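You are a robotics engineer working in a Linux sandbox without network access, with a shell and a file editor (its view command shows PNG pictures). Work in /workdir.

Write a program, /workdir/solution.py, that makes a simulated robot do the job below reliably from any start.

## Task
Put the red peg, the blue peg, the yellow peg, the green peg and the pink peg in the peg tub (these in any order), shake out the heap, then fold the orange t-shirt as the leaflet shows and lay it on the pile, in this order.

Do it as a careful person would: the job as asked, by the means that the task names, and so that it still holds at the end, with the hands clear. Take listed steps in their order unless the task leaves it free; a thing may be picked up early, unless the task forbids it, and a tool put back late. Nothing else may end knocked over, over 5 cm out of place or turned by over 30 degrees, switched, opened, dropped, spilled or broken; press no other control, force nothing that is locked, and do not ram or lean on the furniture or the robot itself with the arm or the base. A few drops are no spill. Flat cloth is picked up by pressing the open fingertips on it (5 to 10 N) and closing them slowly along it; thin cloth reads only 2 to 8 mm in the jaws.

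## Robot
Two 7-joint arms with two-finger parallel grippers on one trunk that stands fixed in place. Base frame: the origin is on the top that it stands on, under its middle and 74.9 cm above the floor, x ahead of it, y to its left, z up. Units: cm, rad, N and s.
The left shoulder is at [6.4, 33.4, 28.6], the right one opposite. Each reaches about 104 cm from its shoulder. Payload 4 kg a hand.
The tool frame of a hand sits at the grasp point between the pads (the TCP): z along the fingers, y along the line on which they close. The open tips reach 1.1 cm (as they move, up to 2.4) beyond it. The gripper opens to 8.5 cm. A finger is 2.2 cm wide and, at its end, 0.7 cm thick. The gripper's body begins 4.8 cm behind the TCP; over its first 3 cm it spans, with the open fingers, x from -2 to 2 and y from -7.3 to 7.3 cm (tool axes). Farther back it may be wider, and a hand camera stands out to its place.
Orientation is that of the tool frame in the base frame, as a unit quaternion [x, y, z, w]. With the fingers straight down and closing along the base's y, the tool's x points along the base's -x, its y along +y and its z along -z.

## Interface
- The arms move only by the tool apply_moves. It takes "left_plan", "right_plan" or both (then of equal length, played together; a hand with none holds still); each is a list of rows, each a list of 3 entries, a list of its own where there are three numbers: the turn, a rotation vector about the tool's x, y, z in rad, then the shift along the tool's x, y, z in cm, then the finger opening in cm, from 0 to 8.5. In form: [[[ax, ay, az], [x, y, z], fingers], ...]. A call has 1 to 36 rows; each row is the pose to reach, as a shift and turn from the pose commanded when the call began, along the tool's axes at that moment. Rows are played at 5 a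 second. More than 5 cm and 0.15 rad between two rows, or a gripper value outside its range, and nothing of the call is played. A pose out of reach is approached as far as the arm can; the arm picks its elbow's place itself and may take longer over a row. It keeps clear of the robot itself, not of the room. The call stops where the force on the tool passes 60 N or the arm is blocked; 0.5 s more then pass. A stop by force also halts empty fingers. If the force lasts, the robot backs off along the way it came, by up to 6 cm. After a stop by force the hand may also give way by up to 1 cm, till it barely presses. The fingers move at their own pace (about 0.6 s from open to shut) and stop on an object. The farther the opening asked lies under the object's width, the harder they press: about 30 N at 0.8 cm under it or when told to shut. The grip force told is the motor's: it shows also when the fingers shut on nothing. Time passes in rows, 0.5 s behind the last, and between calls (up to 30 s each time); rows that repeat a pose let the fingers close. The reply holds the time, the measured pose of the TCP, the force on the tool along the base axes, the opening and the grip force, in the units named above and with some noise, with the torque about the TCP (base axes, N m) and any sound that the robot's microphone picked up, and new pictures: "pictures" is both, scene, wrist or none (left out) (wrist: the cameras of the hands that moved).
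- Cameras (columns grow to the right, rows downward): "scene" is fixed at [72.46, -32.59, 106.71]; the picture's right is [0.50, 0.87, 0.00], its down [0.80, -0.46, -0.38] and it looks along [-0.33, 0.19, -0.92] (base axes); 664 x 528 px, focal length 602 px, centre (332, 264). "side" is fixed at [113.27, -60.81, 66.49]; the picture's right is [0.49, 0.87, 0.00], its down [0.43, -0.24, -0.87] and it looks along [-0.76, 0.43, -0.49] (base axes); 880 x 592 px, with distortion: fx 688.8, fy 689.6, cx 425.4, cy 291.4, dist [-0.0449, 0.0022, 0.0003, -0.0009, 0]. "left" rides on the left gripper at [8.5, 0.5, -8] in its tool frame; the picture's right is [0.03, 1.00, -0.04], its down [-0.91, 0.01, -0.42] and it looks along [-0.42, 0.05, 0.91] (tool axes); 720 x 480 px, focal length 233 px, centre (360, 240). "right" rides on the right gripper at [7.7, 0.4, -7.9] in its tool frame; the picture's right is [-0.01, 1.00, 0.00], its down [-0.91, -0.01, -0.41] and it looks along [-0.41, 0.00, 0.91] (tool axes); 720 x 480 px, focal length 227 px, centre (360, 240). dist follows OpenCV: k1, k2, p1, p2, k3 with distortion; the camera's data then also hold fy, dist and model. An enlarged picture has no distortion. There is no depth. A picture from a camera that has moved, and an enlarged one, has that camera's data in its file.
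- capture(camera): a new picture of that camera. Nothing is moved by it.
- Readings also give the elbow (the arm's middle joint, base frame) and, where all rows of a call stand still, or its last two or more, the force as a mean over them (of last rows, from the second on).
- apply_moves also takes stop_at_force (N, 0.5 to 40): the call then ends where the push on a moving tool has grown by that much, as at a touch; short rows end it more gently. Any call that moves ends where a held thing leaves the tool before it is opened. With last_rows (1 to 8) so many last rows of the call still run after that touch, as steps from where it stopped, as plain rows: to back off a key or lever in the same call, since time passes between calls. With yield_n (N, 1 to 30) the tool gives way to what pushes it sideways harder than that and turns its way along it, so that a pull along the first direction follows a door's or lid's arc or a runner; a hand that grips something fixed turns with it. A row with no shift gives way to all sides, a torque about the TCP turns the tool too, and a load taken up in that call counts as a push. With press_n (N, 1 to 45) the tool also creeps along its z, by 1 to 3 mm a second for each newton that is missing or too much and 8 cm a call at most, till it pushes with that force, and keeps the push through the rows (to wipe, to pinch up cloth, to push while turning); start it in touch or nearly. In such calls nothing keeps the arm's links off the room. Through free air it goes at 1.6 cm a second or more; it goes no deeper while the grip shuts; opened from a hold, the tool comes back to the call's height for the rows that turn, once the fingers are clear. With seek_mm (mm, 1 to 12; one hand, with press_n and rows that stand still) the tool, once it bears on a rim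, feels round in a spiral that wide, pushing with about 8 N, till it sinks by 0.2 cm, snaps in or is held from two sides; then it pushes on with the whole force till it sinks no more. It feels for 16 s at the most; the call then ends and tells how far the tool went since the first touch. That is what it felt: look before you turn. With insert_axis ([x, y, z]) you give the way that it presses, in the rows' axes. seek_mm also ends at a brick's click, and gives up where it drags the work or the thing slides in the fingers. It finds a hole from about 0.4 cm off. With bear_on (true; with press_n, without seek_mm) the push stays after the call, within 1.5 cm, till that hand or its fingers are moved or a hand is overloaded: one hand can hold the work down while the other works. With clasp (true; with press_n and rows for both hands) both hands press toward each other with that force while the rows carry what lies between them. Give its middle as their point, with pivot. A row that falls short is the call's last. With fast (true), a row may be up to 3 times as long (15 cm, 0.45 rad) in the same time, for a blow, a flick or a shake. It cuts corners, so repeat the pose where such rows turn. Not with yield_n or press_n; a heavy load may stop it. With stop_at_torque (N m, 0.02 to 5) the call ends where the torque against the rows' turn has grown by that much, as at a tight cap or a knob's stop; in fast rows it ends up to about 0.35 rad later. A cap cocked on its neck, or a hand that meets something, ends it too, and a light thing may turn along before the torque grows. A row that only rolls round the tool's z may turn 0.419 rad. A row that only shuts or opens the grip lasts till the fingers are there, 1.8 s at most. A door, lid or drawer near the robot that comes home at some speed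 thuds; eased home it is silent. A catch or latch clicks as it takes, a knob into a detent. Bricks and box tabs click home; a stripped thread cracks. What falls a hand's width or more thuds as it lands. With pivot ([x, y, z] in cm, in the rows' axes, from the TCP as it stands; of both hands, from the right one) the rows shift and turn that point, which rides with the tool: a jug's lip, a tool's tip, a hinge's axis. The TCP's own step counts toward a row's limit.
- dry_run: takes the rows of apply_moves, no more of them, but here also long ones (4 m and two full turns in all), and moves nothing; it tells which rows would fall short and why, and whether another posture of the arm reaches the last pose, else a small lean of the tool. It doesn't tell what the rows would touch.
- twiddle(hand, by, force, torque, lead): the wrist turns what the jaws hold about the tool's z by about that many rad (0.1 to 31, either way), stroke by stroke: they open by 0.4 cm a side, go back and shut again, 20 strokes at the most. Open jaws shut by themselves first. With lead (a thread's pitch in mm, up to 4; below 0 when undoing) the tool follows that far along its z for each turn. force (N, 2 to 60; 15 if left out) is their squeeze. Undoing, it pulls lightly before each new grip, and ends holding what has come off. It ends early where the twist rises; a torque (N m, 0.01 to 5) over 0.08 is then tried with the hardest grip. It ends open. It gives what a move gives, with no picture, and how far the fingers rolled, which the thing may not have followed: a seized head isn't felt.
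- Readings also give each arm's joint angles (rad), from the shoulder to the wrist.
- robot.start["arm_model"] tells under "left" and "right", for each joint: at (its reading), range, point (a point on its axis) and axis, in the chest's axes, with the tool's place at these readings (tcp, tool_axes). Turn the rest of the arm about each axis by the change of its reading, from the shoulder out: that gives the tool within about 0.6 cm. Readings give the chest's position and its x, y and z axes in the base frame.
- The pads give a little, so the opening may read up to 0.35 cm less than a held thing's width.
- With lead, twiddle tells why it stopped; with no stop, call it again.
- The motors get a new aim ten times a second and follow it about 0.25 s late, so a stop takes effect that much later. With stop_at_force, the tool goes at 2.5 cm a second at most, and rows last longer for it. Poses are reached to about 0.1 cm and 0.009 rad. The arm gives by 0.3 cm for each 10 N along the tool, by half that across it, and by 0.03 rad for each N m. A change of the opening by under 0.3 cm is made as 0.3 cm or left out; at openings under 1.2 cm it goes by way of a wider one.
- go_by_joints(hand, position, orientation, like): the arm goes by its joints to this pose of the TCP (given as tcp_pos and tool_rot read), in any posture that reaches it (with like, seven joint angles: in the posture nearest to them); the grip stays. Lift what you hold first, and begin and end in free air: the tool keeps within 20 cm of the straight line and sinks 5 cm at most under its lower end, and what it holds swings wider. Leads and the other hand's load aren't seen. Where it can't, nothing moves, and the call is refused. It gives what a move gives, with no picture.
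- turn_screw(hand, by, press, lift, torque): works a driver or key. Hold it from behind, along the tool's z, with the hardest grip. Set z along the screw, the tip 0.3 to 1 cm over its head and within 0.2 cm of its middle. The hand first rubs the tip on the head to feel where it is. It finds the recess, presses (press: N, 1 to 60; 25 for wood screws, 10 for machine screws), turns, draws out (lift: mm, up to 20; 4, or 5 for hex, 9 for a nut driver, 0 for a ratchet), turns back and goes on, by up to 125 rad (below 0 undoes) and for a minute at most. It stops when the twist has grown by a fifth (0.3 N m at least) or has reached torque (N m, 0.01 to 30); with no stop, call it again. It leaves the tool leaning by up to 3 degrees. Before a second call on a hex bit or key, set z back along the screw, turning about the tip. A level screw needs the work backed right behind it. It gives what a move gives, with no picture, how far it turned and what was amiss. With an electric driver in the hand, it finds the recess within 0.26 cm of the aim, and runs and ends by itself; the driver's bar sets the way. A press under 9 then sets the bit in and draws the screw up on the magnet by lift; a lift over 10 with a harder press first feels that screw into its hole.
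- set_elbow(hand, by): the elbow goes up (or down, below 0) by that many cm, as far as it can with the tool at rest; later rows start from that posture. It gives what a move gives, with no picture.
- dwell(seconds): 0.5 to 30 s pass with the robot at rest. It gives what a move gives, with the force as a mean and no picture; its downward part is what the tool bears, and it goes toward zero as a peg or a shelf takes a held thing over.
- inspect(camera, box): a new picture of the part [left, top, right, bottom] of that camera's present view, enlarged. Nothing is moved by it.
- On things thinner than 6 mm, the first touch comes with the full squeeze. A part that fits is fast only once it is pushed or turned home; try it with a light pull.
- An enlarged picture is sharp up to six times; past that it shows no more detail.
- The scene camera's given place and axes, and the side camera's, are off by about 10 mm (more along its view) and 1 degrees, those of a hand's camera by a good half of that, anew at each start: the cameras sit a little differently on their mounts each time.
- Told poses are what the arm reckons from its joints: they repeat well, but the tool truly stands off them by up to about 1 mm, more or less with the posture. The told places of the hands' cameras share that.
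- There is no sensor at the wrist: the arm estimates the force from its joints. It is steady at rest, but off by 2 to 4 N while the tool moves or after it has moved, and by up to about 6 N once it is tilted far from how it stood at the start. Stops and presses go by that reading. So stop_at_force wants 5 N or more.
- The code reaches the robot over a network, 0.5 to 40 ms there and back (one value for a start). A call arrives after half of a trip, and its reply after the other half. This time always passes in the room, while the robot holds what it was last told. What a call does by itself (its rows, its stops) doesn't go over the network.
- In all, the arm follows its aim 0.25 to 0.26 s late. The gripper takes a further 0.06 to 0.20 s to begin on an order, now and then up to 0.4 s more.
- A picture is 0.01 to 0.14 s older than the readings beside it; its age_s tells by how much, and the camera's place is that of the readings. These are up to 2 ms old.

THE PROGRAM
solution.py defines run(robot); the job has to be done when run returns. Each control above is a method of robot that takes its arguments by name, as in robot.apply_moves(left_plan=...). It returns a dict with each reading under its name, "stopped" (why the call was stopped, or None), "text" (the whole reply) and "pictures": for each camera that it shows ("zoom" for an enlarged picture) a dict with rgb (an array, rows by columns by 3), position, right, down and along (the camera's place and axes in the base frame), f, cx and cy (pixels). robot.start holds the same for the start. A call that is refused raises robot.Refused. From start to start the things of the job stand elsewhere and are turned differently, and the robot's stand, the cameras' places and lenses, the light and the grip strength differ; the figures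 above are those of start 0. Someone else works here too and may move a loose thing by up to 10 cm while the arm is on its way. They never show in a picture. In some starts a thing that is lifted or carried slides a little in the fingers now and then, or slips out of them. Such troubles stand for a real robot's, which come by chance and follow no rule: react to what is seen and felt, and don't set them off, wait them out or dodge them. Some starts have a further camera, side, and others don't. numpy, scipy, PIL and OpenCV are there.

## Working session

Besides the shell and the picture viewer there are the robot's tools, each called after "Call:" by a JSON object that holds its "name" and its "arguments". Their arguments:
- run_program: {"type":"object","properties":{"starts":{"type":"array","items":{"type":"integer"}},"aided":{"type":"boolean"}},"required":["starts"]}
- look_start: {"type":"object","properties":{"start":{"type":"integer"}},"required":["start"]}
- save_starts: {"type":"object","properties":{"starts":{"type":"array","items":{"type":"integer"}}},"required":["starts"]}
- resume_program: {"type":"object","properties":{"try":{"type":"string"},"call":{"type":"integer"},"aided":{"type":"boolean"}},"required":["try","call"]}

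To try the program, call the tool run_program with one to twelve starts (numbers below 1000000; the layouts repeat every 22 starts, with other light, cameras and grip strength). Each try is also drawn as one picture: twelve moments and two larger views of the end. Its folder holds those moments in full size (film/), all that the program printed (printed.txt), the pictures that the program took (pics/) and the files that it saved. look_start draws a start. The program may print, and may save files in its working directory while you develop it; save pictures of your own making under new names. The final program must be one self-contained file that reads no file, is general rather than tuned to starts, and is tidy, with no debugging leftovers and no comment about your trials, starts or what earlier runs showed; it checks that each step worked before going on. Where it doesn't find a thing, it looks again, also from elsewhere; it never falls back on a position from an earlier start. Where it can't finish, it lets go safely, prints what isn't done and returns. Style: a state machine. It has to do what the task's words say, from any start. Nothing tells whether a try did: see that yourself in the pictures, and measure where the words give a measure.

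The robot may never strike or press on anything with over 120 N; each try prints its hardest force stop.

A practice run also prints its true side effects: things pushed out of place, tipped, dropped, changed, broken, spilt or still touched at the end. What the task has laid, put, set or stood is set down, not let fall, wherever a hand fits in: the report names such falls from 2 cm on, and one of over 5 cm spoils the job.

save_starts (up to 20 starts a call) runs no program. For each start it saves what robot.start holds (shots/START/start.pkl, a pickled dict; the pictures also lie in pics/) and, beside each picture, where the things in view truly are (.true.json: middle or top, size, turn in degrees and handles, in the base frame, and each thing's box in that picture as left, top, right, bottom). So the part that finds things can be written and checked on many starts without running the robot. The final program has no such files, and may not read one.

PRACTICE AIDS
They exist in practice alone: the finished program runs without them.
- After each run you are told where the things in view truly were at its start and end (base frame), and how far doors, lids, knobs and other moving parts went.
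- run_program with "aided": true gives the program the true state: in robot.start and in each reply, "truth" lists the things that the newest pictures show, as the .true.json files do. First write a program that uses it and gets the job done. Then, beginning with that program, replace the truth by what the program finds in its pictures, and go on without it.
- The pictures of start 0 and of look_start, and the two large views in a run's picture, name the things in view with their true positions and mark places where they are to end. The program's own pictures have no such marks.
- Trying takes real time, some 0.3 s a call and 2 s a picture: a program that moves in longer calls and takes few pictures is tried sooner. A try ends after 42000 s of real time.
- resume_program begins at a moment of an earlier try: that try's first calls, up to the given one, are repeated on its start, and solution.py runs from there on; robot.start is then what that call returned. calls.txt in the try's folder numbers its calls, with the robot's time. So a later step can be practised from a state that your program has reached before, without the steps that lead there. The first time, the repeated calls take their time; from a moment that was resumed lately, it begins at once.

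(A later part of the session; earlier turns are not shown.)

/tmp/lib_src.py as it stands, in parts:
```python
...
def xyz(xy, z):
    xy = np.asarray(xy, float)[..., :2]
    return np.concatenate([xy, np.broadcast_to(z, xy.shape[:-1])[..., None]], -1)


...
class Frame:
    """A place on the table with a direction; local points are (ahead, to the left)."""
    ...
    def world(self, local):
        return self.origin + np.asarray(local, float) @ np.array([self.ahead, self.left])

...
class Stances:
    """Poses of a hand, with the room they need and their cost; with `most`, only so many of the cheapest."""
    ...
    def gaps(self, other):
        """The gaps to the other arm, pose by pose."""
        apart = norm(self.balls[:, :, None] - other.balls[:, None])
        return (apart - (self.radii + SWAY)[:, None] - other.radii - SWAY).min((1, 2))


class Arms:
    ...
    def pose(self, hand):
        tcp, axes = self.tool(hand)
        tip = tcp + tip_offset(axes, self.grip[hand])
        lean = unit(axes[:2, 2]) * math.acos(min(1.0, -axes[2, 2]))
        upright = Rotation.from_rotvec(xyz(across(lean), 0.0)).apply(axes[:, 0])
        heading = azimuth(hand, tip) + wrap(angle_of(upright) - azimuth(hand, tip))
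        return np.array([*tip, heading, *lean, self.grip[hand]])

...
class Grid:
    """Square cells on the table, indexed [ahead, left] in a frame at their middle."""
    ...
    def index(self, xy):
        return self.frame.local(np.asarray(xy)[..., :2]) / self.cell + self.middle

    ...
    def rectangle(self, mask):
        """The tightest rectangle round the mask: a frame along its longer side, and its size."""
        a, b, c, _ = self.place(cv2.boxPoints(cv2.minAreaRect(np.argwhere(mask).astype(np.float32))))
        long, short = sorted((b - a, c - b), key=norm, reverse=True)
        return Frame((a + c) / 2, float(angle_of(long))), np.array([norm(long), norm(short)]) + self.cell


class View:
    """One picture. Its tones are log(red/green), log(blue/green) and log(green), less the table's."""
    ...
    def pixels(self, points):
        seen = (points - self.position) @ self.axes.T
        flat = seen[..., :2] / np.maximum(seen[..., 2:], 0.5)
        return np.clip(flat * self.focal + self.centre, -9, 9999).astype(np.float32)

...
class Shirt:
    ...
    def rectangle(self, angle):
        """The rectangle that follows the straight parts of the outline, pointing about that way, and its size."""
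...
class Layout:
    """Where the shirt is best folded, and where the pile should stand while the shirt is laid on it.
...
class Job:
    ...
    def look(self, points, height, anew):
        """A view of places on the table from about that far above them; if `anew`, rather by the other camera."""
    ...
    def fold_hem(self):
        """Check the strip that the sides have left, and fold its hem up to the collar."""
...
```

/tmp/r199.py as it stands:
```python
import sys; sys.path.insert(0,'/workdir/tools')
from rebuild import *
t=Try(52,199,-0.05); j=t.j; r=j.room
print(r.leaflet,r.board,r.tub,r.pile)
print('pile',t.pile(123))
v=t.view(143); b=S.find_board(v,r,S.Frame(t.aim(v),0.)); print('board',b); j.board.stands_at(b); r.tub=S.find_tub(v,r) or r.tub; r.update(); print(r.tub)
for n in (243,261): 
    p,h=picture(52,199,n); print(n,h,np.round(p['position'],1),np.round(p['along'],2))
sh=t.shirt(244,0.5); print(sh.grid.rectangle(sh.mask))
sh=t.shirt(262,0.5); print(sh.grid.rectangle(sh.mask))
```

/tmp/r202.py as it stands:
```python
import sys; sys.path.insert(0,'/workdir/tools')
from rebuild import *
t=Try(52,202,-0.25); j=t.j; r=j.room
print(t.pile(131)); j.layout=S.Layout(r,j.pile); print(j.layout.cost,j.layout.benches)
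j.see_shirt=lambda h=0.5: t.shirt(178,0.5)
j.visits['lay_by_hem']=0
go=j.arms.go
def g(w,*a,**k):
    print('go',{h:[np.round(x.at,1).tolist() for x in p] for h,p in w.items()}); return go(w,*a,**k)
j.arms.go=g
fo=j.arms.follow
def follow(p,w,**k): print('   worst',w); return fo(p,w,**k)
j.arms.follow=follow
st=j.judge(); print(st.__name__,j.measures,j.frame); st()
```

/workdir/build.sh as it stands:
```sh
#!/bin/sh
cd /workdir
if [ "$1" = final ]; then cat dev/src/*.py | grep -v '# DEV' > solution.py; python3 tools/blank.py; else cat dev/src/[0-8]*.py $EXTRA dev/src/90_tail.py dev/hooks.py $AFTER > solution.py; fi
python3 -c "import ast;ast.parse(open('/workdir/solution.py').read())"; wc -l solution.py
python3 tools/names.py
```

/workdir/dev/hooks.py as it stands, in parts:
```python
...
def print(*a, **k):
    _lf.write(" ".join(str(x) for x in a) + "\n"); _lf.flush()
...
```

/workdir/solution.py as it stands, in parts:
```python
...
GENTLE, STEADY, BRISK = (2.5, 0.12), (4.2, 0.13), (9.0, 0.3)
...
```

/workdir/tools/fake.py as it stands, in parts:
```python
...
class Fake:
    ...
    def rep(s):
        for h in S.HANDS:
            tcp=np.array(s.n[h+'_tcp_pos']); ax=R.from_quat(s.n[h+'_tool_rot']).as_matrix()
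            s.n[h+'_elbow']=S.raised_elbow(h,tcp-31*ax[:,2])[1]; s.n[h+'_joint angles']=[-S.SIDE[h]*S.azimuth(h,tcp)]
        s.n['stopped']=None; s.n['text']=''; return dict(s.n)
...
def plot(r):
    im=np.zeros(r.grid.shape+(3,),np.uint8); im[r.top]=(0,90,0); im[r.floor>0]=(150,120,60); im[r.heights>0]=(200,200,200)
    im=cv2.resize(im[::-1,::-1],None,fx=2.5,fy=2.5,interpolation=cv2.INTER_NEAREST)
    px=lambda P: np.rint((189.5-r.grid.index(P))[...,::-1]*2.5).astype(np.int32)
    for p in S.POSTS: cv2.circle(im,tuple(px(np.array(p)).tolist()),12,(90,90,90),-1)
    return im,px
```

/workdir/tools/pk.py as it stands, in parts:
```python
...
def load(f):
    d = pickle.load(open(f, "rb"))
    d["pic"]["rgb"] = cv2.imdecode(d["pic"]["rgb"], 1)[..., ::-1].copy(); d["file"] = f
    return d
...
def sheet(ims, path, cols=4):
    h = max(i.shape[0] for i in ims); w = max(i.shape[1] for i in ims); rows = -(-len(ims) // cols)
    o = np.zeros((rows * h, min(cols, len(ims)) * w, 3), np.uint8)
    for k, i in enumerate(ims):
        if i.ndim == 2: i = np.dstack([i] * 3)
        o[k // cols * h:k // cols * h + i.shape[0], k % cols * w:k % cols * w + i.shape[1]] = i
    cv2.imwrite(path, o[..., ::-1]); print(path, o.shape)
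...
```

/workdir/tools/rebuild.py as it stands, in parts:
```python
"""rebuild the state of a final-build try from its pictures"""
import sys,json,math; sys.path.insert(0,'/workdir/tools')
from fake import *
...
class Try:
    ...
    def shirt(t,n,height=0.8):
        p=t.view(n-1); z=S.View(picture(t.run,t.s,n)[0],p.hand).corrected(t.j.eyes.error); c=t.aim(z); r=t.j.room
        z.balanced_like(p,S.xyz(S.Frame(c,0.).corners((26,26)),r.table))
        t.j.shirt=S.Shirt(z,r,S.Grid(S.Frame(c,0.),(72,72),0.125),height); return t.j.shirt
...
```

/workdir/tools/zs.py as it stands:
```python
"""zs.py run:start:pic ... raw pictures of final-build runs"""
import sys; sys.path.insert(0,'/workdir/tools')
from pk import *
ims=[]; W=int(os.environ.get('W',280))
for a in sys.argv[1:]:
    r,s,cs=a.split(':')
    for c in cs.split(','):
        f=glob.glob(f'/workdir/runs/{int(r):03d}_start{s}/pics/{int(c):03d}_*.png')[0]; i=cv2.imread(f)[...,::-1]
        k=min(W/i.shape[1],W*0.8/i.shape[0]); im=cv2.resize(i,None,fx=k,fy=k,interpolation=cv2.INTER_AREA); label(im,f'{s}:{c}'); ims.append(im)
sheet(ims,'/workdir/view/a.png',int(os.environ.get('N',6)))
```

View /workdir/view/a.png

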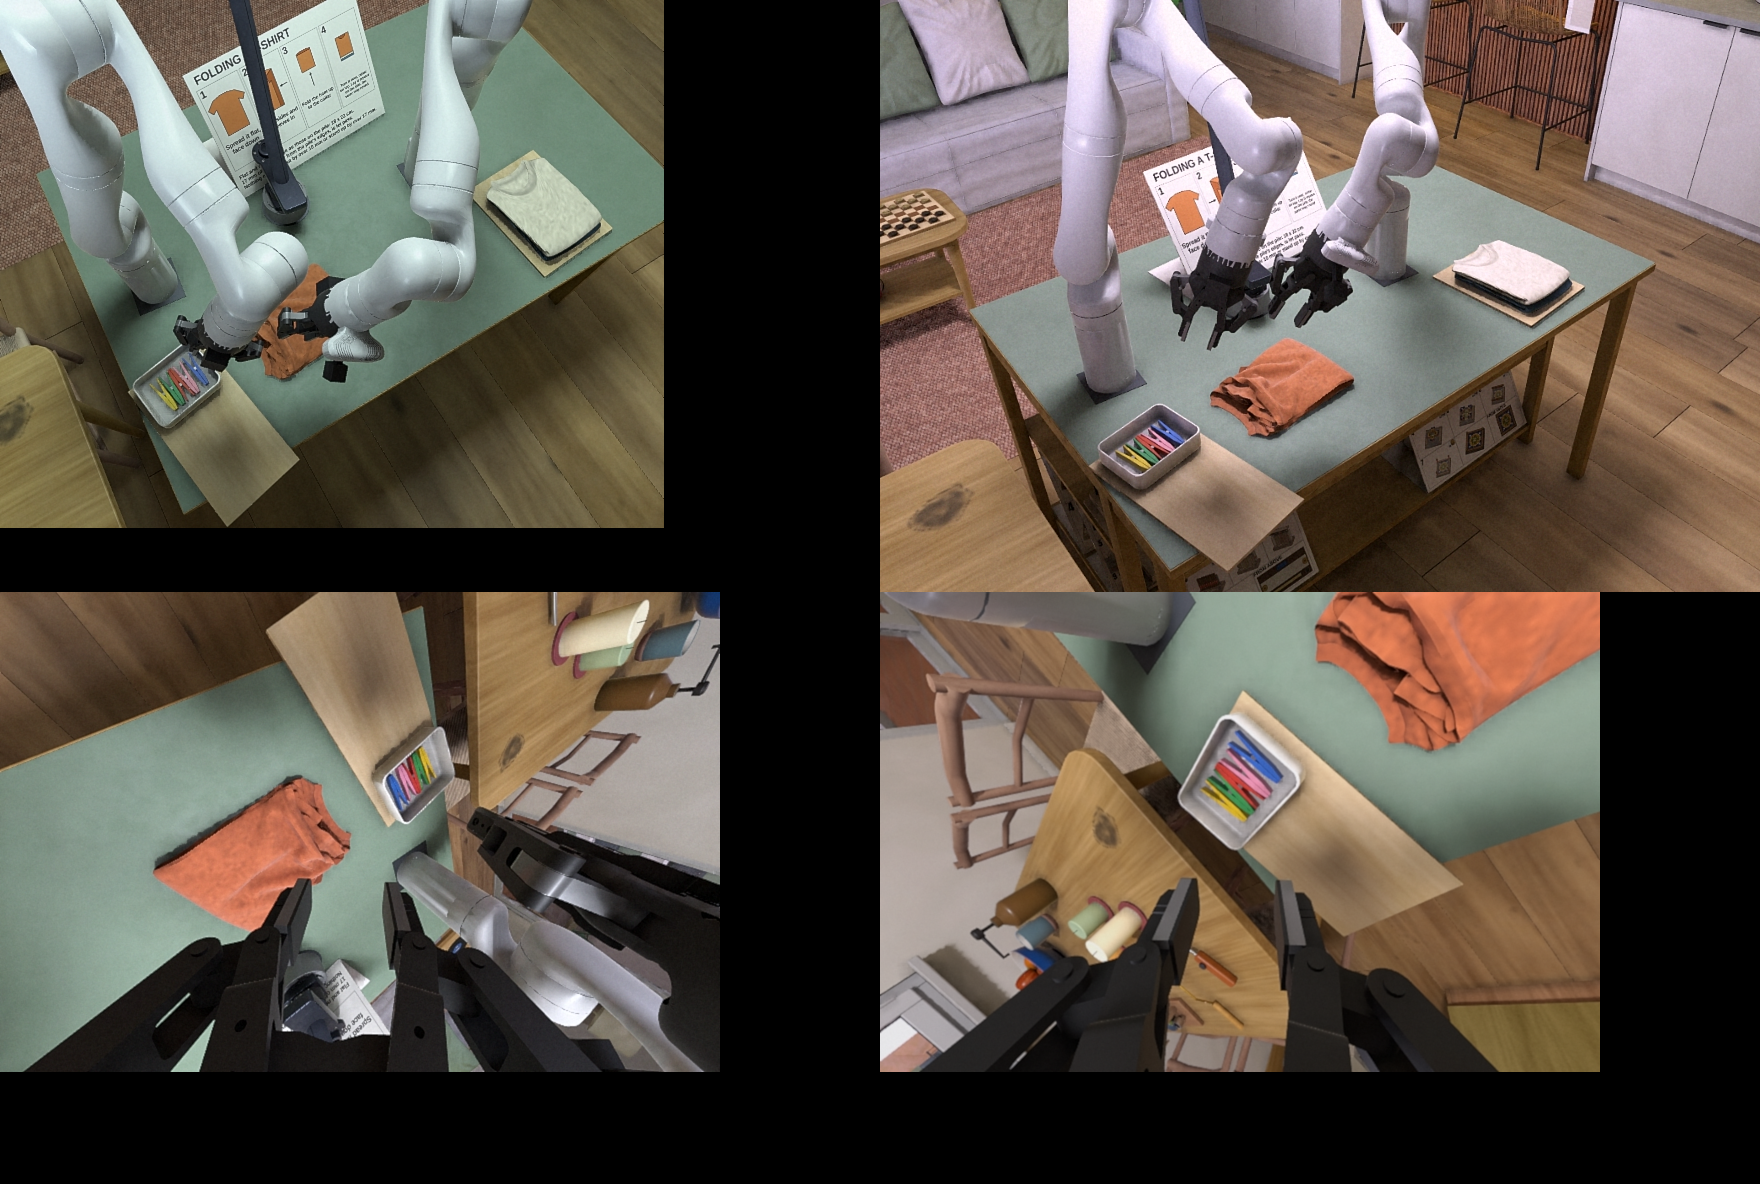

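```bash
cd /workdir && cat >> /tmp/r199.py <<'E'
j.layout=S.Layout(r,j.pile)
sh=t.shirt(244,0.5); fr,size=sh.rectangle(-1.42); j.frame=S.Frame(fr.world((-21,0)),fr.angle); j.visits['fold']=1
j.see_shirt=lambda h=0.5: t.shirt(244,0.5)
a=j.arms; fo=a.follow
def follow(p,w,**k):
    n=len(next(iter(p.values())))
    paths={h:np.vstack([a.pose(h),*p.get(h,[a.pose(h)]*n)]) for h in S.HANDS}
    L,R_=(S.Stances(h,np.linspace(x[:-1],x[1:],5,axis=1).reshape(-1,7),0.0,r) for h,x in paths.items())
    print('follow worst',round(w,1),k,'gaps',np.round(L.gaps(R_),0).tolist())
    if k.get('pace')==S.BRISK:
        for h,x in paths.items(): print('   ',h,[np.round(np.r_[q[:3],np.degrees(q[3:6])]).astype(int).tolist() for q in x])
    return fo(p,w,**k)
a.follow=follow
print(j.fold_hem().__name__)
j.eyes.take=lambda h: print('look by',h)
j.look(j.laid,46.,False)
E
python3 /tmp/r199.py | tail -14
```

```text
(Frame(origin=array([25.40652794,  2.13640661]), angle=-1.423718041262566), array([44.1399752 , 17.69252159]))
(Frame(origin=array([27.10530089, -8.9709326 ]), angle=-1.3996477752967007), array([22.93342674, 17.96998358]))
follow worst 1.3 {'pace': (9.0, 0.3)} gaps [51.0, 51.0, 51.0, 51.0, 51.0, 51.0, 50.0, 49.0, 48.0, 48.0, 48.0, 46.0, 45.0, 43.0, 38.0, 38.0, 32.0, 27.0, 21.0, 16.0, 16.0, 11.0, 7.0, 4.0, 4.0, 4.0, 3.0, 3.0, 5.0, 6.0, 6.0, 5.0, 4.0, 3.0, 2.0]
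    left [[42, 44, 36, 17, 0, 0], [42, 44, 36, 15, 0, 0], [41, 39, 30, 15, 0, 0], [38, 34, 24, 15, 0, 0], [36, 30, 17, 15, 0, 0], [32, 26, 12, 15, -18, -10], [29, 24, 12, 15, -19, -7], [29, 24, 5, 9, -25, -4]]
    right [[42, -44, 36, -17, 0, 0], [42, -44, 36, -15, 0, 0], [47, -31, 30, 15, 0, 0], [47, -17, 24, 45, 0, 0], [42, -2, 17, 75, 0, 0], [32, 12, 12, 120, 0, 0], [16, 21, 12, 165, -12, 14], [16, 21, 5, 189, -19, -3]]
follow worst 1.1 {'pace': (1.8, 0.1), 'hold': 1} gaps [2.0, 2.0, 2.0, 2.0, 3.0]
follow worst 1.1 {'pace': (3.2, 0.13)} gaps [3.0, 3.0, 2.0, 2.0, 3.0, 3.0, 3.0, 4.0, 5.0, 5.0, 5.0, 5.0, 5.0, 5.0, 5.0, 5.0, 5.0, 5.0, 5.0, 5.0, 5.0, 5.0, 5.0, 5.0, 5.0]
follow worst 0.3 {'pace': (1.6, 0.1)} gaps [5.0, 5.0, 5.0, 5.0, 5.0]
follow worst 0.4 {} gaps [5.0, 5.0, 5.0, 5.0, 5.0]
check_packet
follow worst 0.7 {'pace': (9.0, 0.3)} gaps [5.0, 5.0, 6.0, 6.0, 5.0, 5.0, 4.0, 4.0, 3.0, 3.0, 3.0, 4.0, 3.0, 3.0, 4.0, 4.0, 4.0, 4.0, 4.0, 5.0, 5.0, 6.0, 6.0, 6.0, 6.0, 6.0, 8.0, 13.0, 16.0, 12.0, 12.0, 11.0, 11.0, 10.0, 10.0]
    left [[36, -19, 9, 9, -20, -11], [36, -19, 16, 60, -16, -37], [33, -18, 18, 60, -17, -36], [31, -17, 19, 60, -18, -36], [29, -15, 21, 60, -19, -35], [26, -14, 23, 60, -20, -35], [19, -8, 36, 15, 0, 0], [19, -10, 36, 15, 0, 0]]
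    right [[22, -20, 9, 189, 2, -16], [22, -20, 16, 135, 0, 0], [26, -22, 18, 135, 0, 0], [29, -24, 19, 135, 0, 0], [32, -26, 21, 135, 0, 0], [35, -28, 23, 135, 0, 0], [42, -44, 36, 105, 0, 0], [42, -44, 36, 105, 0, 0]]
look by left
```

```bash
cd /workdir && python3 - <<'E'
import sys
sys.path.insert(0,'tools'); from ed import F
with F('10') as f:
    f.rep("self.follow(poses, worst, pace=BRISK)","self.follow(poses, worst, pace=BRISK if gap > 6 else STEADY)")
    f.rep("""        A hand without a goal goes to its rest.
""","""        A hand without a goal goes to its rest. Arms that come close to each other go slowly.
""")
E
./build.sh final && cp -r dev/src bak/src45 && cp solution.py bak/final45.py && python3 /tmp/r199.py | tail -2 | cut -c1-100; python3 /tmp/r202.py | tail -1; cat tools/dry.py | head -40; awk 'length>135' solution.py | wc -l
```

```text
2386 solution.py
undefined spot pt 680
follow worst 0.7 {'pace': (4.2, 0.13)} gaps [5.0, 5.0, 6.0, 6.0, 5.0, 5.0, 4.0, 4.0, 3.0, 3.0, 3.0, 
look by left
   worst 0.3291267555098729
"""plan the cloth work on all known layouts with the fake robot"""
from fake import *
import traceback
PIT=[]
def _w(n):
    f=getattr(S.Cloth,n)
    def g(self,*a,**k):
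        o=f(self,*a,**k); PIT.append([round(math.degrees(p[4:6]@S.along(p[3]))) for p in map(self.arms.pose,S.HANDS)]); return o
    setattr(S.Cloth,n,g)
_w('pinch'); _w('check_held')
ims=[]; want=list(map(int,sys.argv[1:]))
for s,f in rooms().items():
  if want and s not in want: continue
  im=None
  for side,col in ((1,(255,140,0)),(-1,(0,200,255))):
    j,rb=job(f); t=time.time(); j.worst=[0]
    while j.make_room()==j.make_room: pass
    cost,fr=j.layout.benches[side]
    if im is None: im,px=plot(j.room)
    out=f"{s} board {(j.room.board.origin-(j.board.home or j.room.board).origin).round()} {max(j.worst):.0f} side {side:2d} bench {cost:.1f} {fr.origin.round()} {math.degrees(fr.angle):.0f}"
    cv2.polylines(im,[px(fr.world(S.OUTLINE))],True,col,1)
    def see(h=0): return j.shirt
    j.see_shirt=see; j.see_pile=lambda: (j.arms.travel({},16),j.room.pile)[1]
    R_=lambda a,b,w: fr.world([(a,w),(b,w),(b,-w),(a,-w)])
    j.frame=fr; j.visits["fold"]=0
    for st,P in (('lay_by_hem',fr.world(S.OUTLINE)),('lay_by_shoulders',fr.world(S.OUTLINE)),('fold_sides',fr.world(S.OUTLINE)),('fold_hem',R_(0,42,9)),('check_packet',R_(20,42,9)),('fetch_pile',None),('lay_on_pile',None),('return_pile',None)):
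        if P is not None: j.shirt=poly_shirt(P)
        j.worst=[0]; PIT.clear()
        try: getattr(j,st)(); j.arms.travel({},14)
        except S.Trouble as e: out+=' !'+str(e)[:12]
        if st!='check_packet': out+=f" {st.split('_')[-1][:4]} {max(j.worst):.0f}"
        if st=='lay_on_pile': out+=str(PIT).replace(' ','')
        if st=='fetch_pile':
            p=j.room.pile; out+=f" {p.origin.round()} {math.degrees(p.angle):.0f}"
            cv2.polylines(im,[px(p.corners(S.PILE_BOARD)),px(p.world([(0,0),(13,0)]))],True,col,1)
    print(out,f"sim {rb.t:.0f} cpu {time.time()-t:.0f}",flush=True)
  im=im[60:380,80:390].copy(); label(im,str(s)); ims.append(im)
sheet(ims,'/workdir/view/a.png',5)
0
```

```bash
cd /workdir && python3 - <<'E'
import pickle
s=pickle.load(open('shots/0/start.pkl','rb'))
for h in ('left','right'):
    m=s['arm_model'][h]; print(h,[j['range'] for j in m['joints']] if 'joints' in m else m)
E
ls runs/023_start16 runs/036_start82 | head -30 | tr '\n' ' '; head -c 1500 runs/023_start16/printed.txt; head -c 2500 runs/023_start16/log.txt 2>/dev/null
```

```text
left {'at': [0.7573, 0.63513, -0.07016, 0.78156, 0.04189, 1.72456, 2.33438], 'range': [[-3.05433, 3.05433], [-2.19911, 2.19911], [-3.05433, 3.05433], [0.03491, 2.53073], [-3.05433, 3.05433], [-2.04204, 2.04204], [-3.05433, 3.05433]], 'point': [[6.0, 33.0, -12.83], [6.37, 33.39, 0.0], [15.88, 25.28, 16.94], [24.48, 16.27, 33.9], [38.26, 0.96, 37.15], [45.49, -6.62, 38.79], [45.49, -6.65, 22.04]], 'axis': [[0.0, 0.0, -1.0], [0.6869, 0.7267, 0.0], [0.4311, -0.4075, 0.805], [0.7263, 0.6862, -0.0416], [0.6832, -0.7137, 0.1546], [0.7224, 0.6915, -0.0001], [0.001, -0.0012, -1.0]], 'slides': [False, False, False, False, False, False, False], 'tcp': [45.5, -6.67, 7.84], 'tool_axes': [[-1.0, 0.0, -0.001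], [0.0, 1.0, -0.0012], [0.001, -0.0012, -1.0]]}
right {'at': [-0.20333, 0.30683, 0.49271, 1.63171, -0.15132, 1.2418, -2.41554], 'range': [[-3.05433, 3.05433], [-2.19911, 2.19911], [-3.05433, 3.05433], [0.03491, 2.53073], [-3.05433, 3.05433], [-2.04204, 2.04204], [-3.05433, 3.05433]], 'point': [[6.0, -33.0, -12.83], [5.89, -33.53, 0.0], [11.99, -35.43, 20.06], [18.61, -36.22, 40.02], [33.75, -48.82, 33.19], [41.26, -55.46, 29.76], [41.26, -55.45, 13.01]], 'axis': [[0.0, 0.0, 1.0], [0.2019, 0.9794, 0.0], [-0.2959, 0.061, -0.9533], [0.6195, 0.7719, -0.1429], [-0.7078, 0.628, 0.3236], [0.6636, 0.7481, -0.0003], [0.0006, -0.0001, 1.0]], 'slides': [False, False, False, False, False, False, False], 'tcp': [41.26, -55.44, -1.19], 'tool_axes': [[-1.0, -0.0004, 0.0006], [-0.0004, 1.0, 0.0001], [-0.0006, 0.0001, -1.0]]}
runs/023_start16: calls.txt film.png log.txt printed.txt solution.py survey.pkl  runs/036_start82: calls.txt film film.png log.txt p004.pkl p005.pkl p007.pkl p008.pkl p010.pkl p011.pkl p025.pkl p026.pkl p028.pkl p029.pkl p031.pkl p032.pkl p041.pkl p042.pkl p044.pkl p045.pkl p047.pkl [   1.0] t=1.1  stop=None L=[42.5, 62.06, 41.99] o=8.53 F=[-1.8, -0.4, 1.3] R=[37.62, 0.74, 41.96] o=8.53 F=[1.3, 0.4, -0.9]
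      qL [-0.503, 0.38, 0.298, 1.03, -0.112, 1.744, -2.379] [19.6, 41.12, 67.6] qR [0.834, 0.372, 0.035, 1.037, -0.014, 1.737, 2.335] [16.69, -21.99, 67.83]
      TXT left joints allow a turn about the tool's z of: [6.109, -0.698] / right joints allow a turn about the tool's z of: [5.934, -0.873]
       {'centre': [14.3, 14.5, 2.2], 'top_z': 10.1, 'own_corners': [[10.1, 21.3, -0.8], [14.3, 15.3, -0.8], [8.0, 5.5, -0.9], [18.5, 23.0, -0.9]], 'lies_open': 0.21, 'neck': [16.3, 6.1, -0.5]}
[   8.8] t=9.9 joints stop=None L=[42.47, 62.06, 42.01] o=8.53 F=[-1.2, -0.4, 1.4] R=[44.0, -24.03, 50.05] o=8.53 F=[0.9, 2.0, -2.0]
      qL [-0.503, 0.382, 0.3, 1.028, -0.112, 1.745, -2.379] [19.6, 41.12, 67.6] qR [0.269, -0.281, -0.131, 1.717, 0.278, 1.033, -0.469] [-5.21, -36.59, 68.97]
       {'centre': [14.3, 14.5, 2.2], 'top_z': 10.1, 'own_corners': [[10.1, 21.3, -0.8], [14.3, 15.3, -0.8], [8.0, 5.5, -0.9], [18.5, 23.0, -0.9]], 'lies_open': 0.21, 'neck': [16.3, 6.1, -0.5]}
[0.269, -0.281, -0.131, 1.717, 0.278, 1.033, -0.469]
[  14.5] t=16.1 joints stop=None L=[43.94, 24.01, 50.0] o=8.53 F=[0.9, -0.8, -0.2] R=[44.0, -24.01, 50.03] o=8.53 F=[0.8, 1.8, -2.0]
      qL [0.262, -0.286, -0.134, 1.726, 0.269, 1.023, -0.461] [-5.4, 36.6, 68.88] qR [0.271, -0.281, -0.131, 1.717, 0.278, 1.033, -0.469] [-5.09, -36.6, 69.01]
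       {'centre': [14.3, 14.5, 2.2], 'top_z': 10.1, 'own_corners': [[10.1, 21.3, -0.8], [14.3, 15.3, -0.8], [8.0, 5.5, -0.9], [18.5, 23.0, -0.9]], 'lies_open': 0.21, 'neck': [16.3, 6.1, -0.5]}
[0.262, -0.286, -0.134, 1.726, 0.269, 1.023, -0.461]
[  20.0] t=18.6  stop=None L=[36.01, 21.98, 48.05] o=8.53 F=[1.0, -0.4, 0.0] R=[35.97, -21.97, 48.02] o=8.53 F=[1.8, -0.7, 0.1]
      qL [0.482, 0.173, -0.208, 1.187, 0.365, 2.014, -2.143] [12.59, 30.19, 70.09] qR [0.48, 0.171, -0.215, 1.192, 0.368, 2.009, -2.147] [12.51, -30.31, 70.1]
      TXT left joints allow a turn about the tool's z of: [5.236, -0.873] / right joints allow a turn about the tool's z of: [0.873, -5.236]
       {'centre': [14.3, 14.5, 2.2], 'top_z': 10.1, 'own_corners': [[10.1, 21.3, -0.8], [14.3, 15.3, -0.8], [8.0, 5.5, -0.9], [18.5, 23.0, -0.9]], 'lies_open': 0.21, 'neck': [16.3, 6.1, -0.5]}
[  24.1] t=21.2  stop=None L=[40.09, 24.0, 46.03] o=8.53 F=[-2.0, -0.3, 2.4] R=[40.06, -24.05, 45.92] o=8.53 F=[-0.7, 0.4, -1.0]
      qL [0.208, -0.016, -0.087, 1.398, 0.047, 1.593, -0.
```

View /workdir/runs/052_start192/film.png

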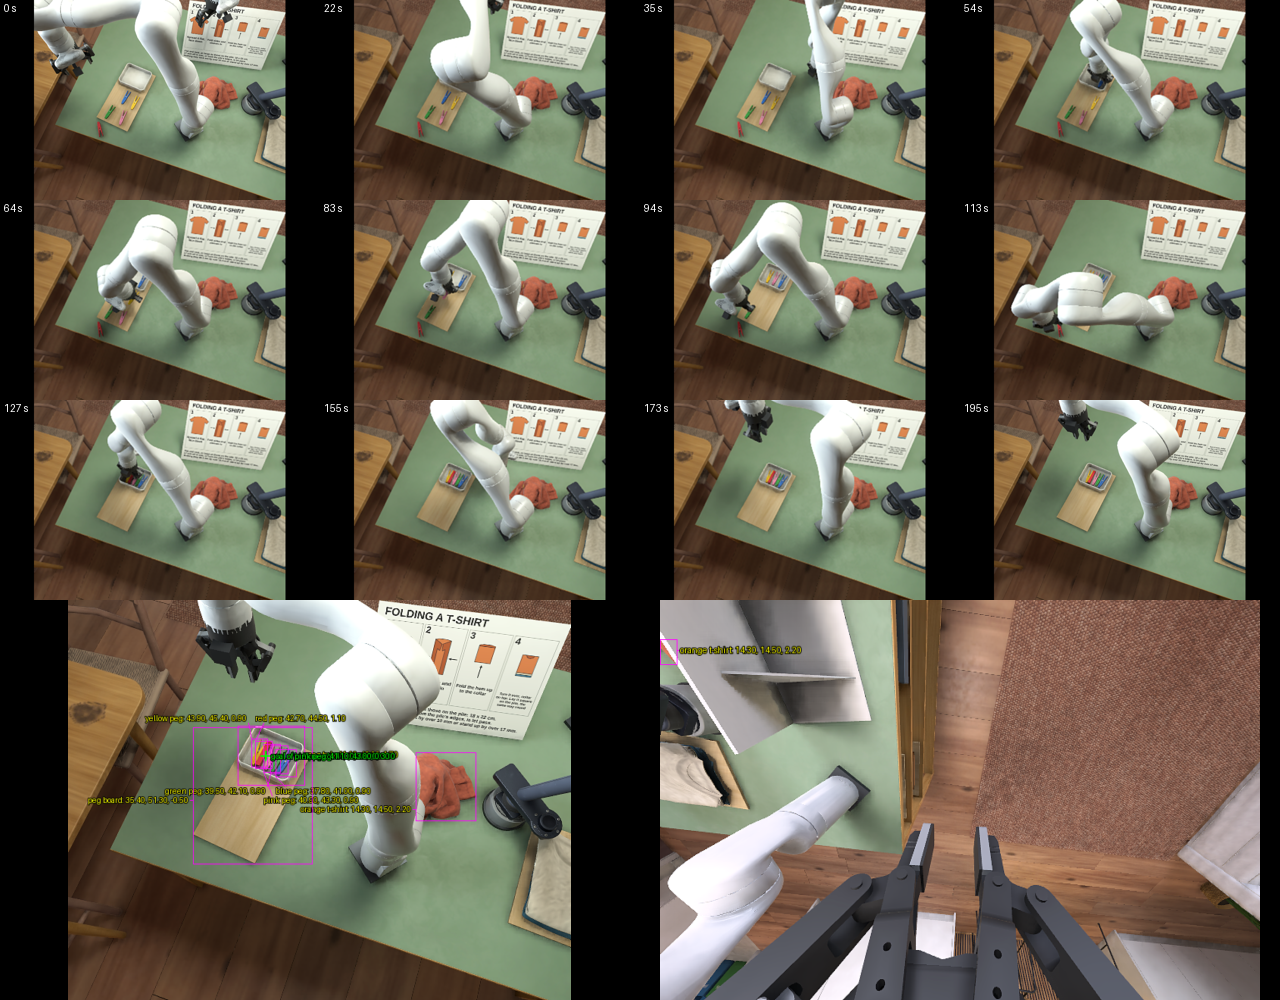

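```bash
cd /workdir && grep -hoiE "(workspace|behind|outside)[^/]{0,120}" runs/*/log.txt runs/*/printed.txt 2>/dev/null | sed -E 's/[0-9.]+/N/g' | sort | uniq -c | sort -rn | head -5; grep -E "^==|: |room" runs/036_start82/log.txt | cut -c1-200 | head -12; cat > /tmp/r192.py <<'E'
import sys; sys.path.insert(0,'/workdir/tools')
from rebuild import *
t=Try(52,192,-0.89); j=t.j; r=j.room
print(r.leaflet,r.board,r.tub,r.pile,r.heap)
im,px=plot(r); ims=[im]
g=S.Grid(S.Frame(np.array([15.,10]),math.pi),(140,140),0.295)
for f in ('scene','side'):
    p=json.load(open(f'/workdir/runs/052_start192/pics/000_{f}.json')); p['rgb']=cv2.imread(f'/workdir/runs/052_start192/pics/000_{f}.png')[...,::-1].copy()
    v=S.View(p,'left'); o=cv2.remap(v.rgb,v.pixels(S.xyz(g.xy,0.)),None,cv2.INTER_LINEAR)
    for q in S.POSTS: cv2.circle(o,tuple(int(c) for c in g.index(np.array(q))[::-1]),4,(255,0,0),-1)
    ims.append(o)
sheet(ims,'/workdir/view/a.png',3)
E
python3 /tmp/r192.py; grep -h -A6 '"pile board"' shots/16/pics/*.true.json shots/38/pics/*.true.json 2>/dev/null | head -c 600
```

```text
      9 behind), OTHER[first]: [None] * len(ahead) + behind}, then or {})
      7 outside); the commanded pose is now the measured one
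      7 outside)
== survey t=0 c0
   room {'table': -0.4, 'leaflet': ([35.2, -3.6], 229), 'pile': ([-22.7, -0.2], 128), 'board': ([34.9, 51.7], 124), 'tub': ([34.9, 51.7], 124), 'heap': array([14.42920354, 14.37610619])}
== touch_table t=22.3 c11
   c15 [37s] t=35.2 apply_m23 L[31.4,24.5,-1] h-75 l[-0,-0] o0.0 F[-1,-0,2] sw3 !! stopped in row 17 (left hand): TOUCH
   room {'table': np.float64(-0.8918031852696936), 'leaflet': ([35.2, -3.6], 229), 'pile': ([-22.7, -0.2], 128), 'board': ([34.9, 51.7], 124), 'tub': ([34.9, 51.7], 124), 'heap': array([14.42920354, 1
== study_pile t=36.1 c16
study_pile: the arms can't get there
== recover t=36.1 c16
== clear_hands t=36.1 c16
== study_pile t=42.9 c19
study_pile: the arms can't get there
== recover t=42.9 c19
Frame(origin=array([35.65484437, -2.97676829]), angle=np.float64(3.996803987067015)) Frame(origin=array([35.31047126, 50.93746235]), angle=np.float64(2.17293491873294)) Frame(origin=array([40.77292437, 43.10570533]), angle=np.float64(0.593411945678072)) Frame(origin=array([-22.81035673,  -0.50549008]), angle=np.float64(2.1642082724729685)) [14.10194175 13.54368932]
/workdir/view/a.png (475, 1425, 3)
```

View /workdir/view/a.png

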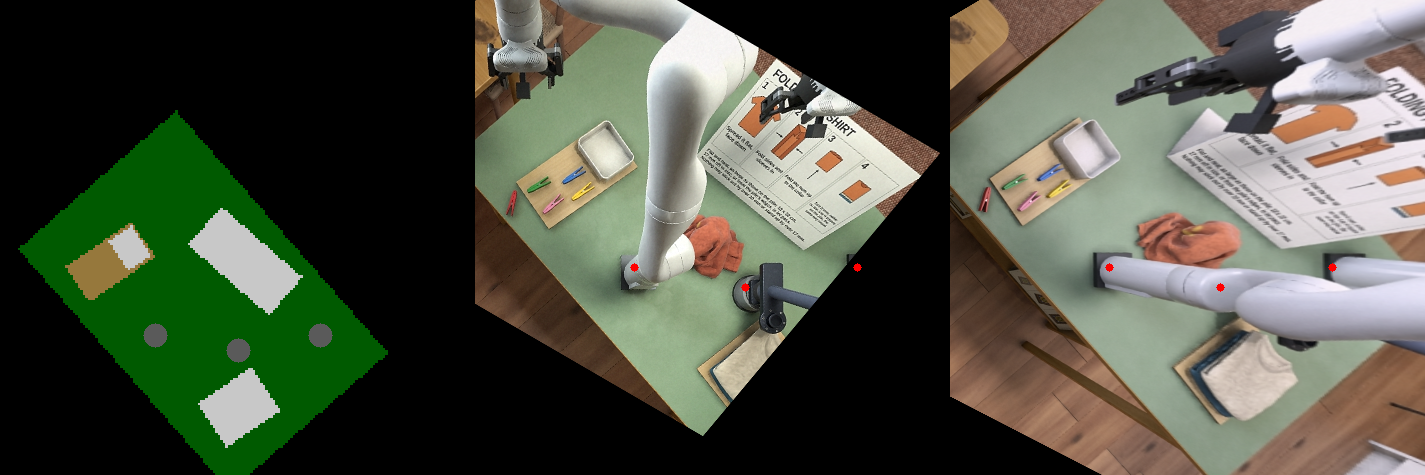

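```bash
cd /workdir && grep -hE "outside\)" runs/*/log.txt | cut -c1-420 | head -8; grep -lE "outside\)" runs/*/log.txt; grep -l "dry_run" dev/*.py; ls -d runs/0{19,20,21,22,23,24,25,26}_* | tr '\n' ' '
```

```text
   c193 [2676s] t=351.4 apply_m17 L[77.7,-27.7,1.4] h-41 l[36,-32] o4.09 F[-2,2,-4] sw2 R[39.2,-34.6,4.7] h-33 l[-0,0] o4.03 F[0,-1,1] sw2 !! stopped in row 17 (left hand): the arm was blocked (hand on something outside)
lay_by_sleeves: a move was stopped: stopped in row 17 (left hand): the arm was blocked (hand on something outside); the commanded pose is now the measured one
   c55 [192s] t=109.1 apply_m5 L[71.3,-18.2,2.6] h-9 l[1,-41] o0.0 F[-0,0,-1] sw3 R[92.1,-26.8,-0.1] h-38 l[35,34] o0.0 F[1,-0,-2] sw5 !! the left upper arm leant on something, up to 66 N / hardest press of base, trunk or arm so far: 65 N / stopped in row 3 (left hand): the arm was blocked (upper arm on something outside)
TROUBLE a move was stopped: stopped in row 3 (left hand): the arm was blocked (upper arm on something outside); the commanded pose is now the measured one
   c66 [231s] t=133.9 apply_m5 L[71.4,-17.9,2.7] h-8 l[3,-33] o0.0 F[-0,-1,-0] sw2 R[92.2,-26.9,-0.1] h-38 l[34,34] o0.0 F[-0,-1,-1] sw7 !! the left upper arm leant on something, up to 68 N / hardest press of base, trunk or arm so far: 67 N / stopped in row 3 (left hand): the arm was blocked (upper arm on something outside)
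TROUBLE a move was stopped: stopped in row 3 (left hand): the arm was blocked (upper arm on something outside); the commanded pose is now the measured one
   c104 [511s] t=212.5 apply_m5 L[85.9,-11.1,3] h-143 l[29,-29] o0.0 F[1,0,-1] sw9 R[54.6,-23.6,2.2] h18 l[-1,-0] o0.0 F[-1,-0,-2] sw5 !! the left upper arm leant on something, up to 27 N / stopped in row 5 (left hand): the arm was blocked (upper arm on something outside)
TROUBLE a move was stopped: stopped in row 5 (left hand): the arm was blocked (upper arm on something outside); the commanded pose is now the measured one
runs/027_start7/log.txt
runs/044_start112/log.txt
runs/044_start81/log.txt
runs/045_start112/log.txt
dev/e1.py
dev/e4.py
runs/019_start3 runs/020_start3 runs/021_start3 runs/022_start0 runs/022_start13 runs/022_start3 runs/023_start0 runs/023_start1 runs/023_start10 runs/023_start13 runs/023_start14 runs/023_start16 runs/023_start17 runs/023_start19 runs/023_start20 runs/023_start21 runs/023_start3 runs/023_start4 runs/024_start0 runs/024_start13 runs/024_start3 runs/024_start4 runs/025_start2 runs/026_start0 runs/026_start10 runs/026_start13 runs/026_start17 runs/026_start21 runs/026_start3 runs/026_start4 runs/026_start5 runs/026_start6 runs/026_start7 runs/026_start8 runs/026_start9 
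```

```bash
cd /workdir && cmp solution.py bak/final45.py
```

```text
(no output)
```

Call:
{"name": "run_program", "arguments": {"starts": [204,205,206,207,208,209,210,211,212,213,214,215]}}

```text
start 204: the simulator could not run this start; take another

start 205: the simulator could not run this start; take another

start 206: the simulator could not run this start; take another

start 207: the simulator could not run this start; take another

start 208: the simulator could not run this start; take another

start 209: the simulator could not run this start; take another

start 210: the simulator could not run this start; take another

start 211: the simulator could not run this start; take another

start 212: the simulator could not run this start; take another

start 213: the simulator could not run this start; take another

start 214: the program ran to its end; ended at 212 s after 140 calls; force stops 0; side effects: none; picture: runs/054_start214/film.png
truly, at the start (base frame, cm): red peg middle [27.1, 70.4, -0.4], turned 165.0 degrees; peg tub inside top [41.1, 43.1, 0.3], turned -145.0 degrees; blue peg middle [34.7, 52.3, 0.5], turned -57.0 degrees; yellow peg middle [29.9, 49.7, 0.5], turned -54.0 degrees; green peg middle [32.0, 62.5, 0.5], turned -61.0 degrees; pink peg middle [26.3, 58.4, 0.5], turned -48.0 degrees; orange t-shirt middle [14.3, 14.5, 2.2], its own corners (two of the hem, then the upper outer ends) [[10.1, 21.3, -0.8], [14.3, 15.3, -0.8], [8.0, 5.5, -0.9], [18.5, 23.0, -0.9]], the middle of its top edge [16.3, 6.1, -0.5], 21% lying open; folding leaflet middle [33.6, -5.3, 12.3], turned -130.0 degrees; peg board middle [35.4, 51.3, -0.5], turned -145.0 degrees
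truly, at the end (base frame, cm): red peg middle [42.5, 44.1, 0.9], turned 128.0 degrees; peg tub inside top [41.1, 43.0, 0.3], turned -145.0 degrees; blue peg middle [38.3, 41.1, 0.9], turned -57.0 degrees; yellow peg middle [44.1, 45.0, 0.9], turned -55.0 degrees; green peg middle [39.9, 42.0, 0.9], turned -55.0 degrees; pink peg middle [41.1, 43.2, 0.9], turned -52.0 degrees; orange t-shirt middle [14.3, 14.5, 2.2], its own corners (two of the hem, then the upper outer ends) [[10.1, 21.3, -0.8], [14.3, 15.3, -0.8], [8.0, 5.5, -0.9], [18.5, 23.0, -0.9]], the middle of its top edge [16.3, 6.1, -0.5], 21% lying open; peg tub middle [41.1, 43.0, 1.7], turned -145.0 degrees; peg board middle [35.4, 51.3, -0.5], turned -145.0 degrees
study_pile: the arms can't get there
study_pile: the arms can't get there
study_pile: the arms can't get there
study_pile: the arms can't get there
study_pile: the arms can't get there
study_pile: the arms can't get there
Not done: shake out the heap; fold the t-shirt; lay it neatly on the pile

start 215: the simulator could not run this start; take another
```

```bash
cd /workdir; ls -la --time-style=full-iso runs | grep -E ' 05[3-9]_'; for d in runs/054_*; do echo $d $(ls $d | tr '\n' ' ') $(wc -l < $d/calls.txt 2>/dev/null); done; df -h /workdir /tmp | cat; du -sh runs shots; free -m | head -2
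```

```text
drwxr-xr-x   4 agent agent  4096 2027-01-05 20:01:28.505569160 +0000 053_start199
drwxr-xr-x   4 agent agent  4096 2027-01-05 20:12:54.157594220 +0000 054_start204
drwxr-xr-x   4 agent agent  4096 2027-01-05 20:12:55.133594256 +0000 054_start205
drwxr-xr-x   4 agent agent  4096 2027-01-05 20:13:43.477596023 +0000 054_start206
drwxr-xr-x   4 agent agent  4096 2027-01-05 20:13:43.149596011 +0000 054_start207
drwxr-xr-x   4 agent agent  4096 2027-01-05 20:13:44.217596050 +0000 054_start208
drwxr-xr-x   4 agent agent  4096 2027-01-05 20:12:54.993594251 +0000 054_start209
drwxr-xr-x   4 agent agent  4096 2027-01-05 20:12:53.869594210 +0000 054_start210
drwxr-xr-x   4 agent agent  4096 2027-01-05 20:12:54.525594234 +0000 054_start211
drwxr-xr-x   4 agent agent  4096 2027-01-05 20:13:44.489596060 +0000 054_start212
drwxr-xr-x   4 agent agent  4096 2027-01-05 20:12:54.721594241 +0000 054_start213
drwxr-xr-x   4 agent agent  4096 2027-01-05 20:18:13.605605896 +0000 054_start214
drwxr-xr-x   4 agent agent  4096 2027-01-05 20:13:38.249595832 +0000 054_start215
runs/054_start204 pics printed.txt solution.py
runs/054_start205 pics printed.txt solution.py
runs/054_start206 pics printed.txt solution.py
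runs/054_start207 pics printed.txt solution.py
runs/054_start208 pics printed.txt solution.py
runs/054_start209 pics printed.txt solution.py
runs/054_start210 pics printed.txt solution.py
runs/054_start211 pics printed.txt solution.py
runs/054_start212 pics printed.txt solution.py
runs/054_start213 pics printed.txt solution.py
runs/054_start214 calls.txt film film.png pics printed.txt solution.py 140
runs/054_start215 pics printed.txt solution.py
Filesystem      Size  Used Avail Use% Mounted on
/dev/vda        252G   13G   69G  16% /
/dev/vda        252G   13G   69G  16% /
11G	runs
269M	shots
               total        used        free      shared  buff/cache   available
Mem:            3984         392        3583          13         265        3592bash: runs/054_start204/calls.txt: No such file or directory
bash: runs/054_start205/calls.txt: No such file or directory
bash: runs/054_start206/calls.txt: No such file or directory
bash: runs/054_start207/calls.txt: No such file or directory
bash: runs/054_start208/calls.txt: No such file or directory
bash: runs/054_start209/calls.txt: No such file or directory
bash: runs/054_start210/calls.txt: No such file or directory
bash: runs/054_start211/calls.txt: No such file or directory
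bash: runs/054_start212/calls.txt: No such file or directory
bash: runs/054_start213/calls.txt: No such file or directory
bash: runs/054_start215/calls.txt: No such file or directory
```

```bash
cd /workdir && for d in runs/054_*; do f=$(ls -t $d/pics/*.png | head -1); echo $d $(basename $f) $(stat -c %y $f | cut -c12-19) "$(tr '\n' ';' < $d/printed.txt | cut -c1-150)"; done
```

```text
runs/054_start204 000_left.png 00:00:00 
runs/054_start205 000_left.png 00:00:00 
runs/054_start206 000_left.png 00:00:00 
runs/054_start207 000_left.png 00:00:00 
runs/054_start208 000_left.png 00:00:00 
runs/054_start209 000_left.png 00:00:00 
runs/054_start210 000_left.png 00:00:00 
runs/054_start211 000_left.png 00:00:00 
runs/054_start212 000_left.png 00:00:00 
runs/054_start213 000_left.png 00:00:00 
runs/054_start214 000_left.png 00:00:00 study_pile: the arms can't get there;study_pile: the arms can't get there;study_pile: the arms can't get there;study_pile: the arms can't get there;st
runs/054_start215 000_left.png 00:00:00 
```

```bash
cd /workdir && for d in runs/054_*; do f=$(ls $d/pics/*.png | tail -1); echo $d $(basename $f) $(stat -c %y $f | cut -c12-19) $(ls $d/pics/*zoom.png 2>/dev/null | wc -l); done
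```

```text
runs/054_start204 274_zoom.png 00:00:00 10
runs/054_start205 292_zoom.png 00:00:00 11
runs/054_start206 264_zoom.png 00:00:00 12
runs/054_start207 284_zoom.png 00:00:00 10
runs/054_start208 273_zoom.png 00:00:00 11
runs/054_start209 266_zoom.png 00:00:00 11
runs/054_start210 276_right.png 00:00:00 11
runs/054_start211 277_zoom.png 00:00:00 12
runs/054_start212 298_zoom.png 00:00:00 12
runs/054_start213 262_zoom.png 00:00:00 10
runs/054_start214 160_right.png 00:00:00 0
runs/054_start215 277_zoom.png 00:00:00 11
```

```bash
cd /workdir && W=300 N=6 python3 tools/zs.py 54:204:274 54:205:292 54:206:264 54:207:284 54:208:273 54:209:266 54:210:276 54:211:277 54:212:298 54:213:262 54:215:277; cmp solution.py bak/final45.py
```

```text
/workdir/view/a.png (400, 1800, 3)
```

View /workdir/view/a.png

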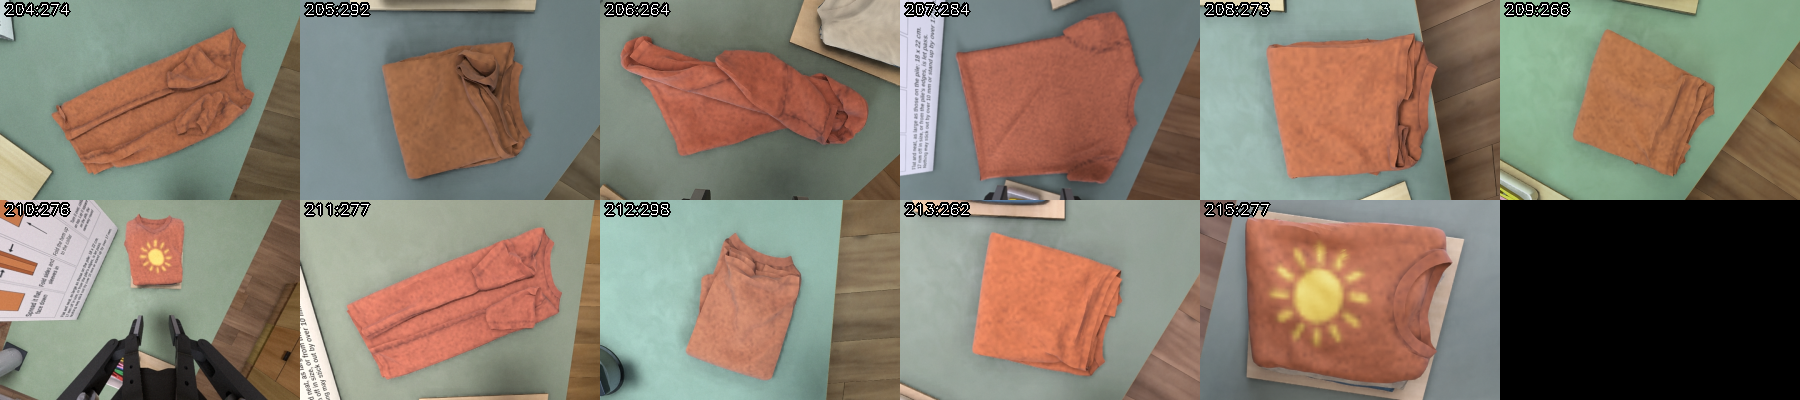

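```bash
cd /workdir && cmp solution.py bak/final45.py
```

```text
(no output)
```

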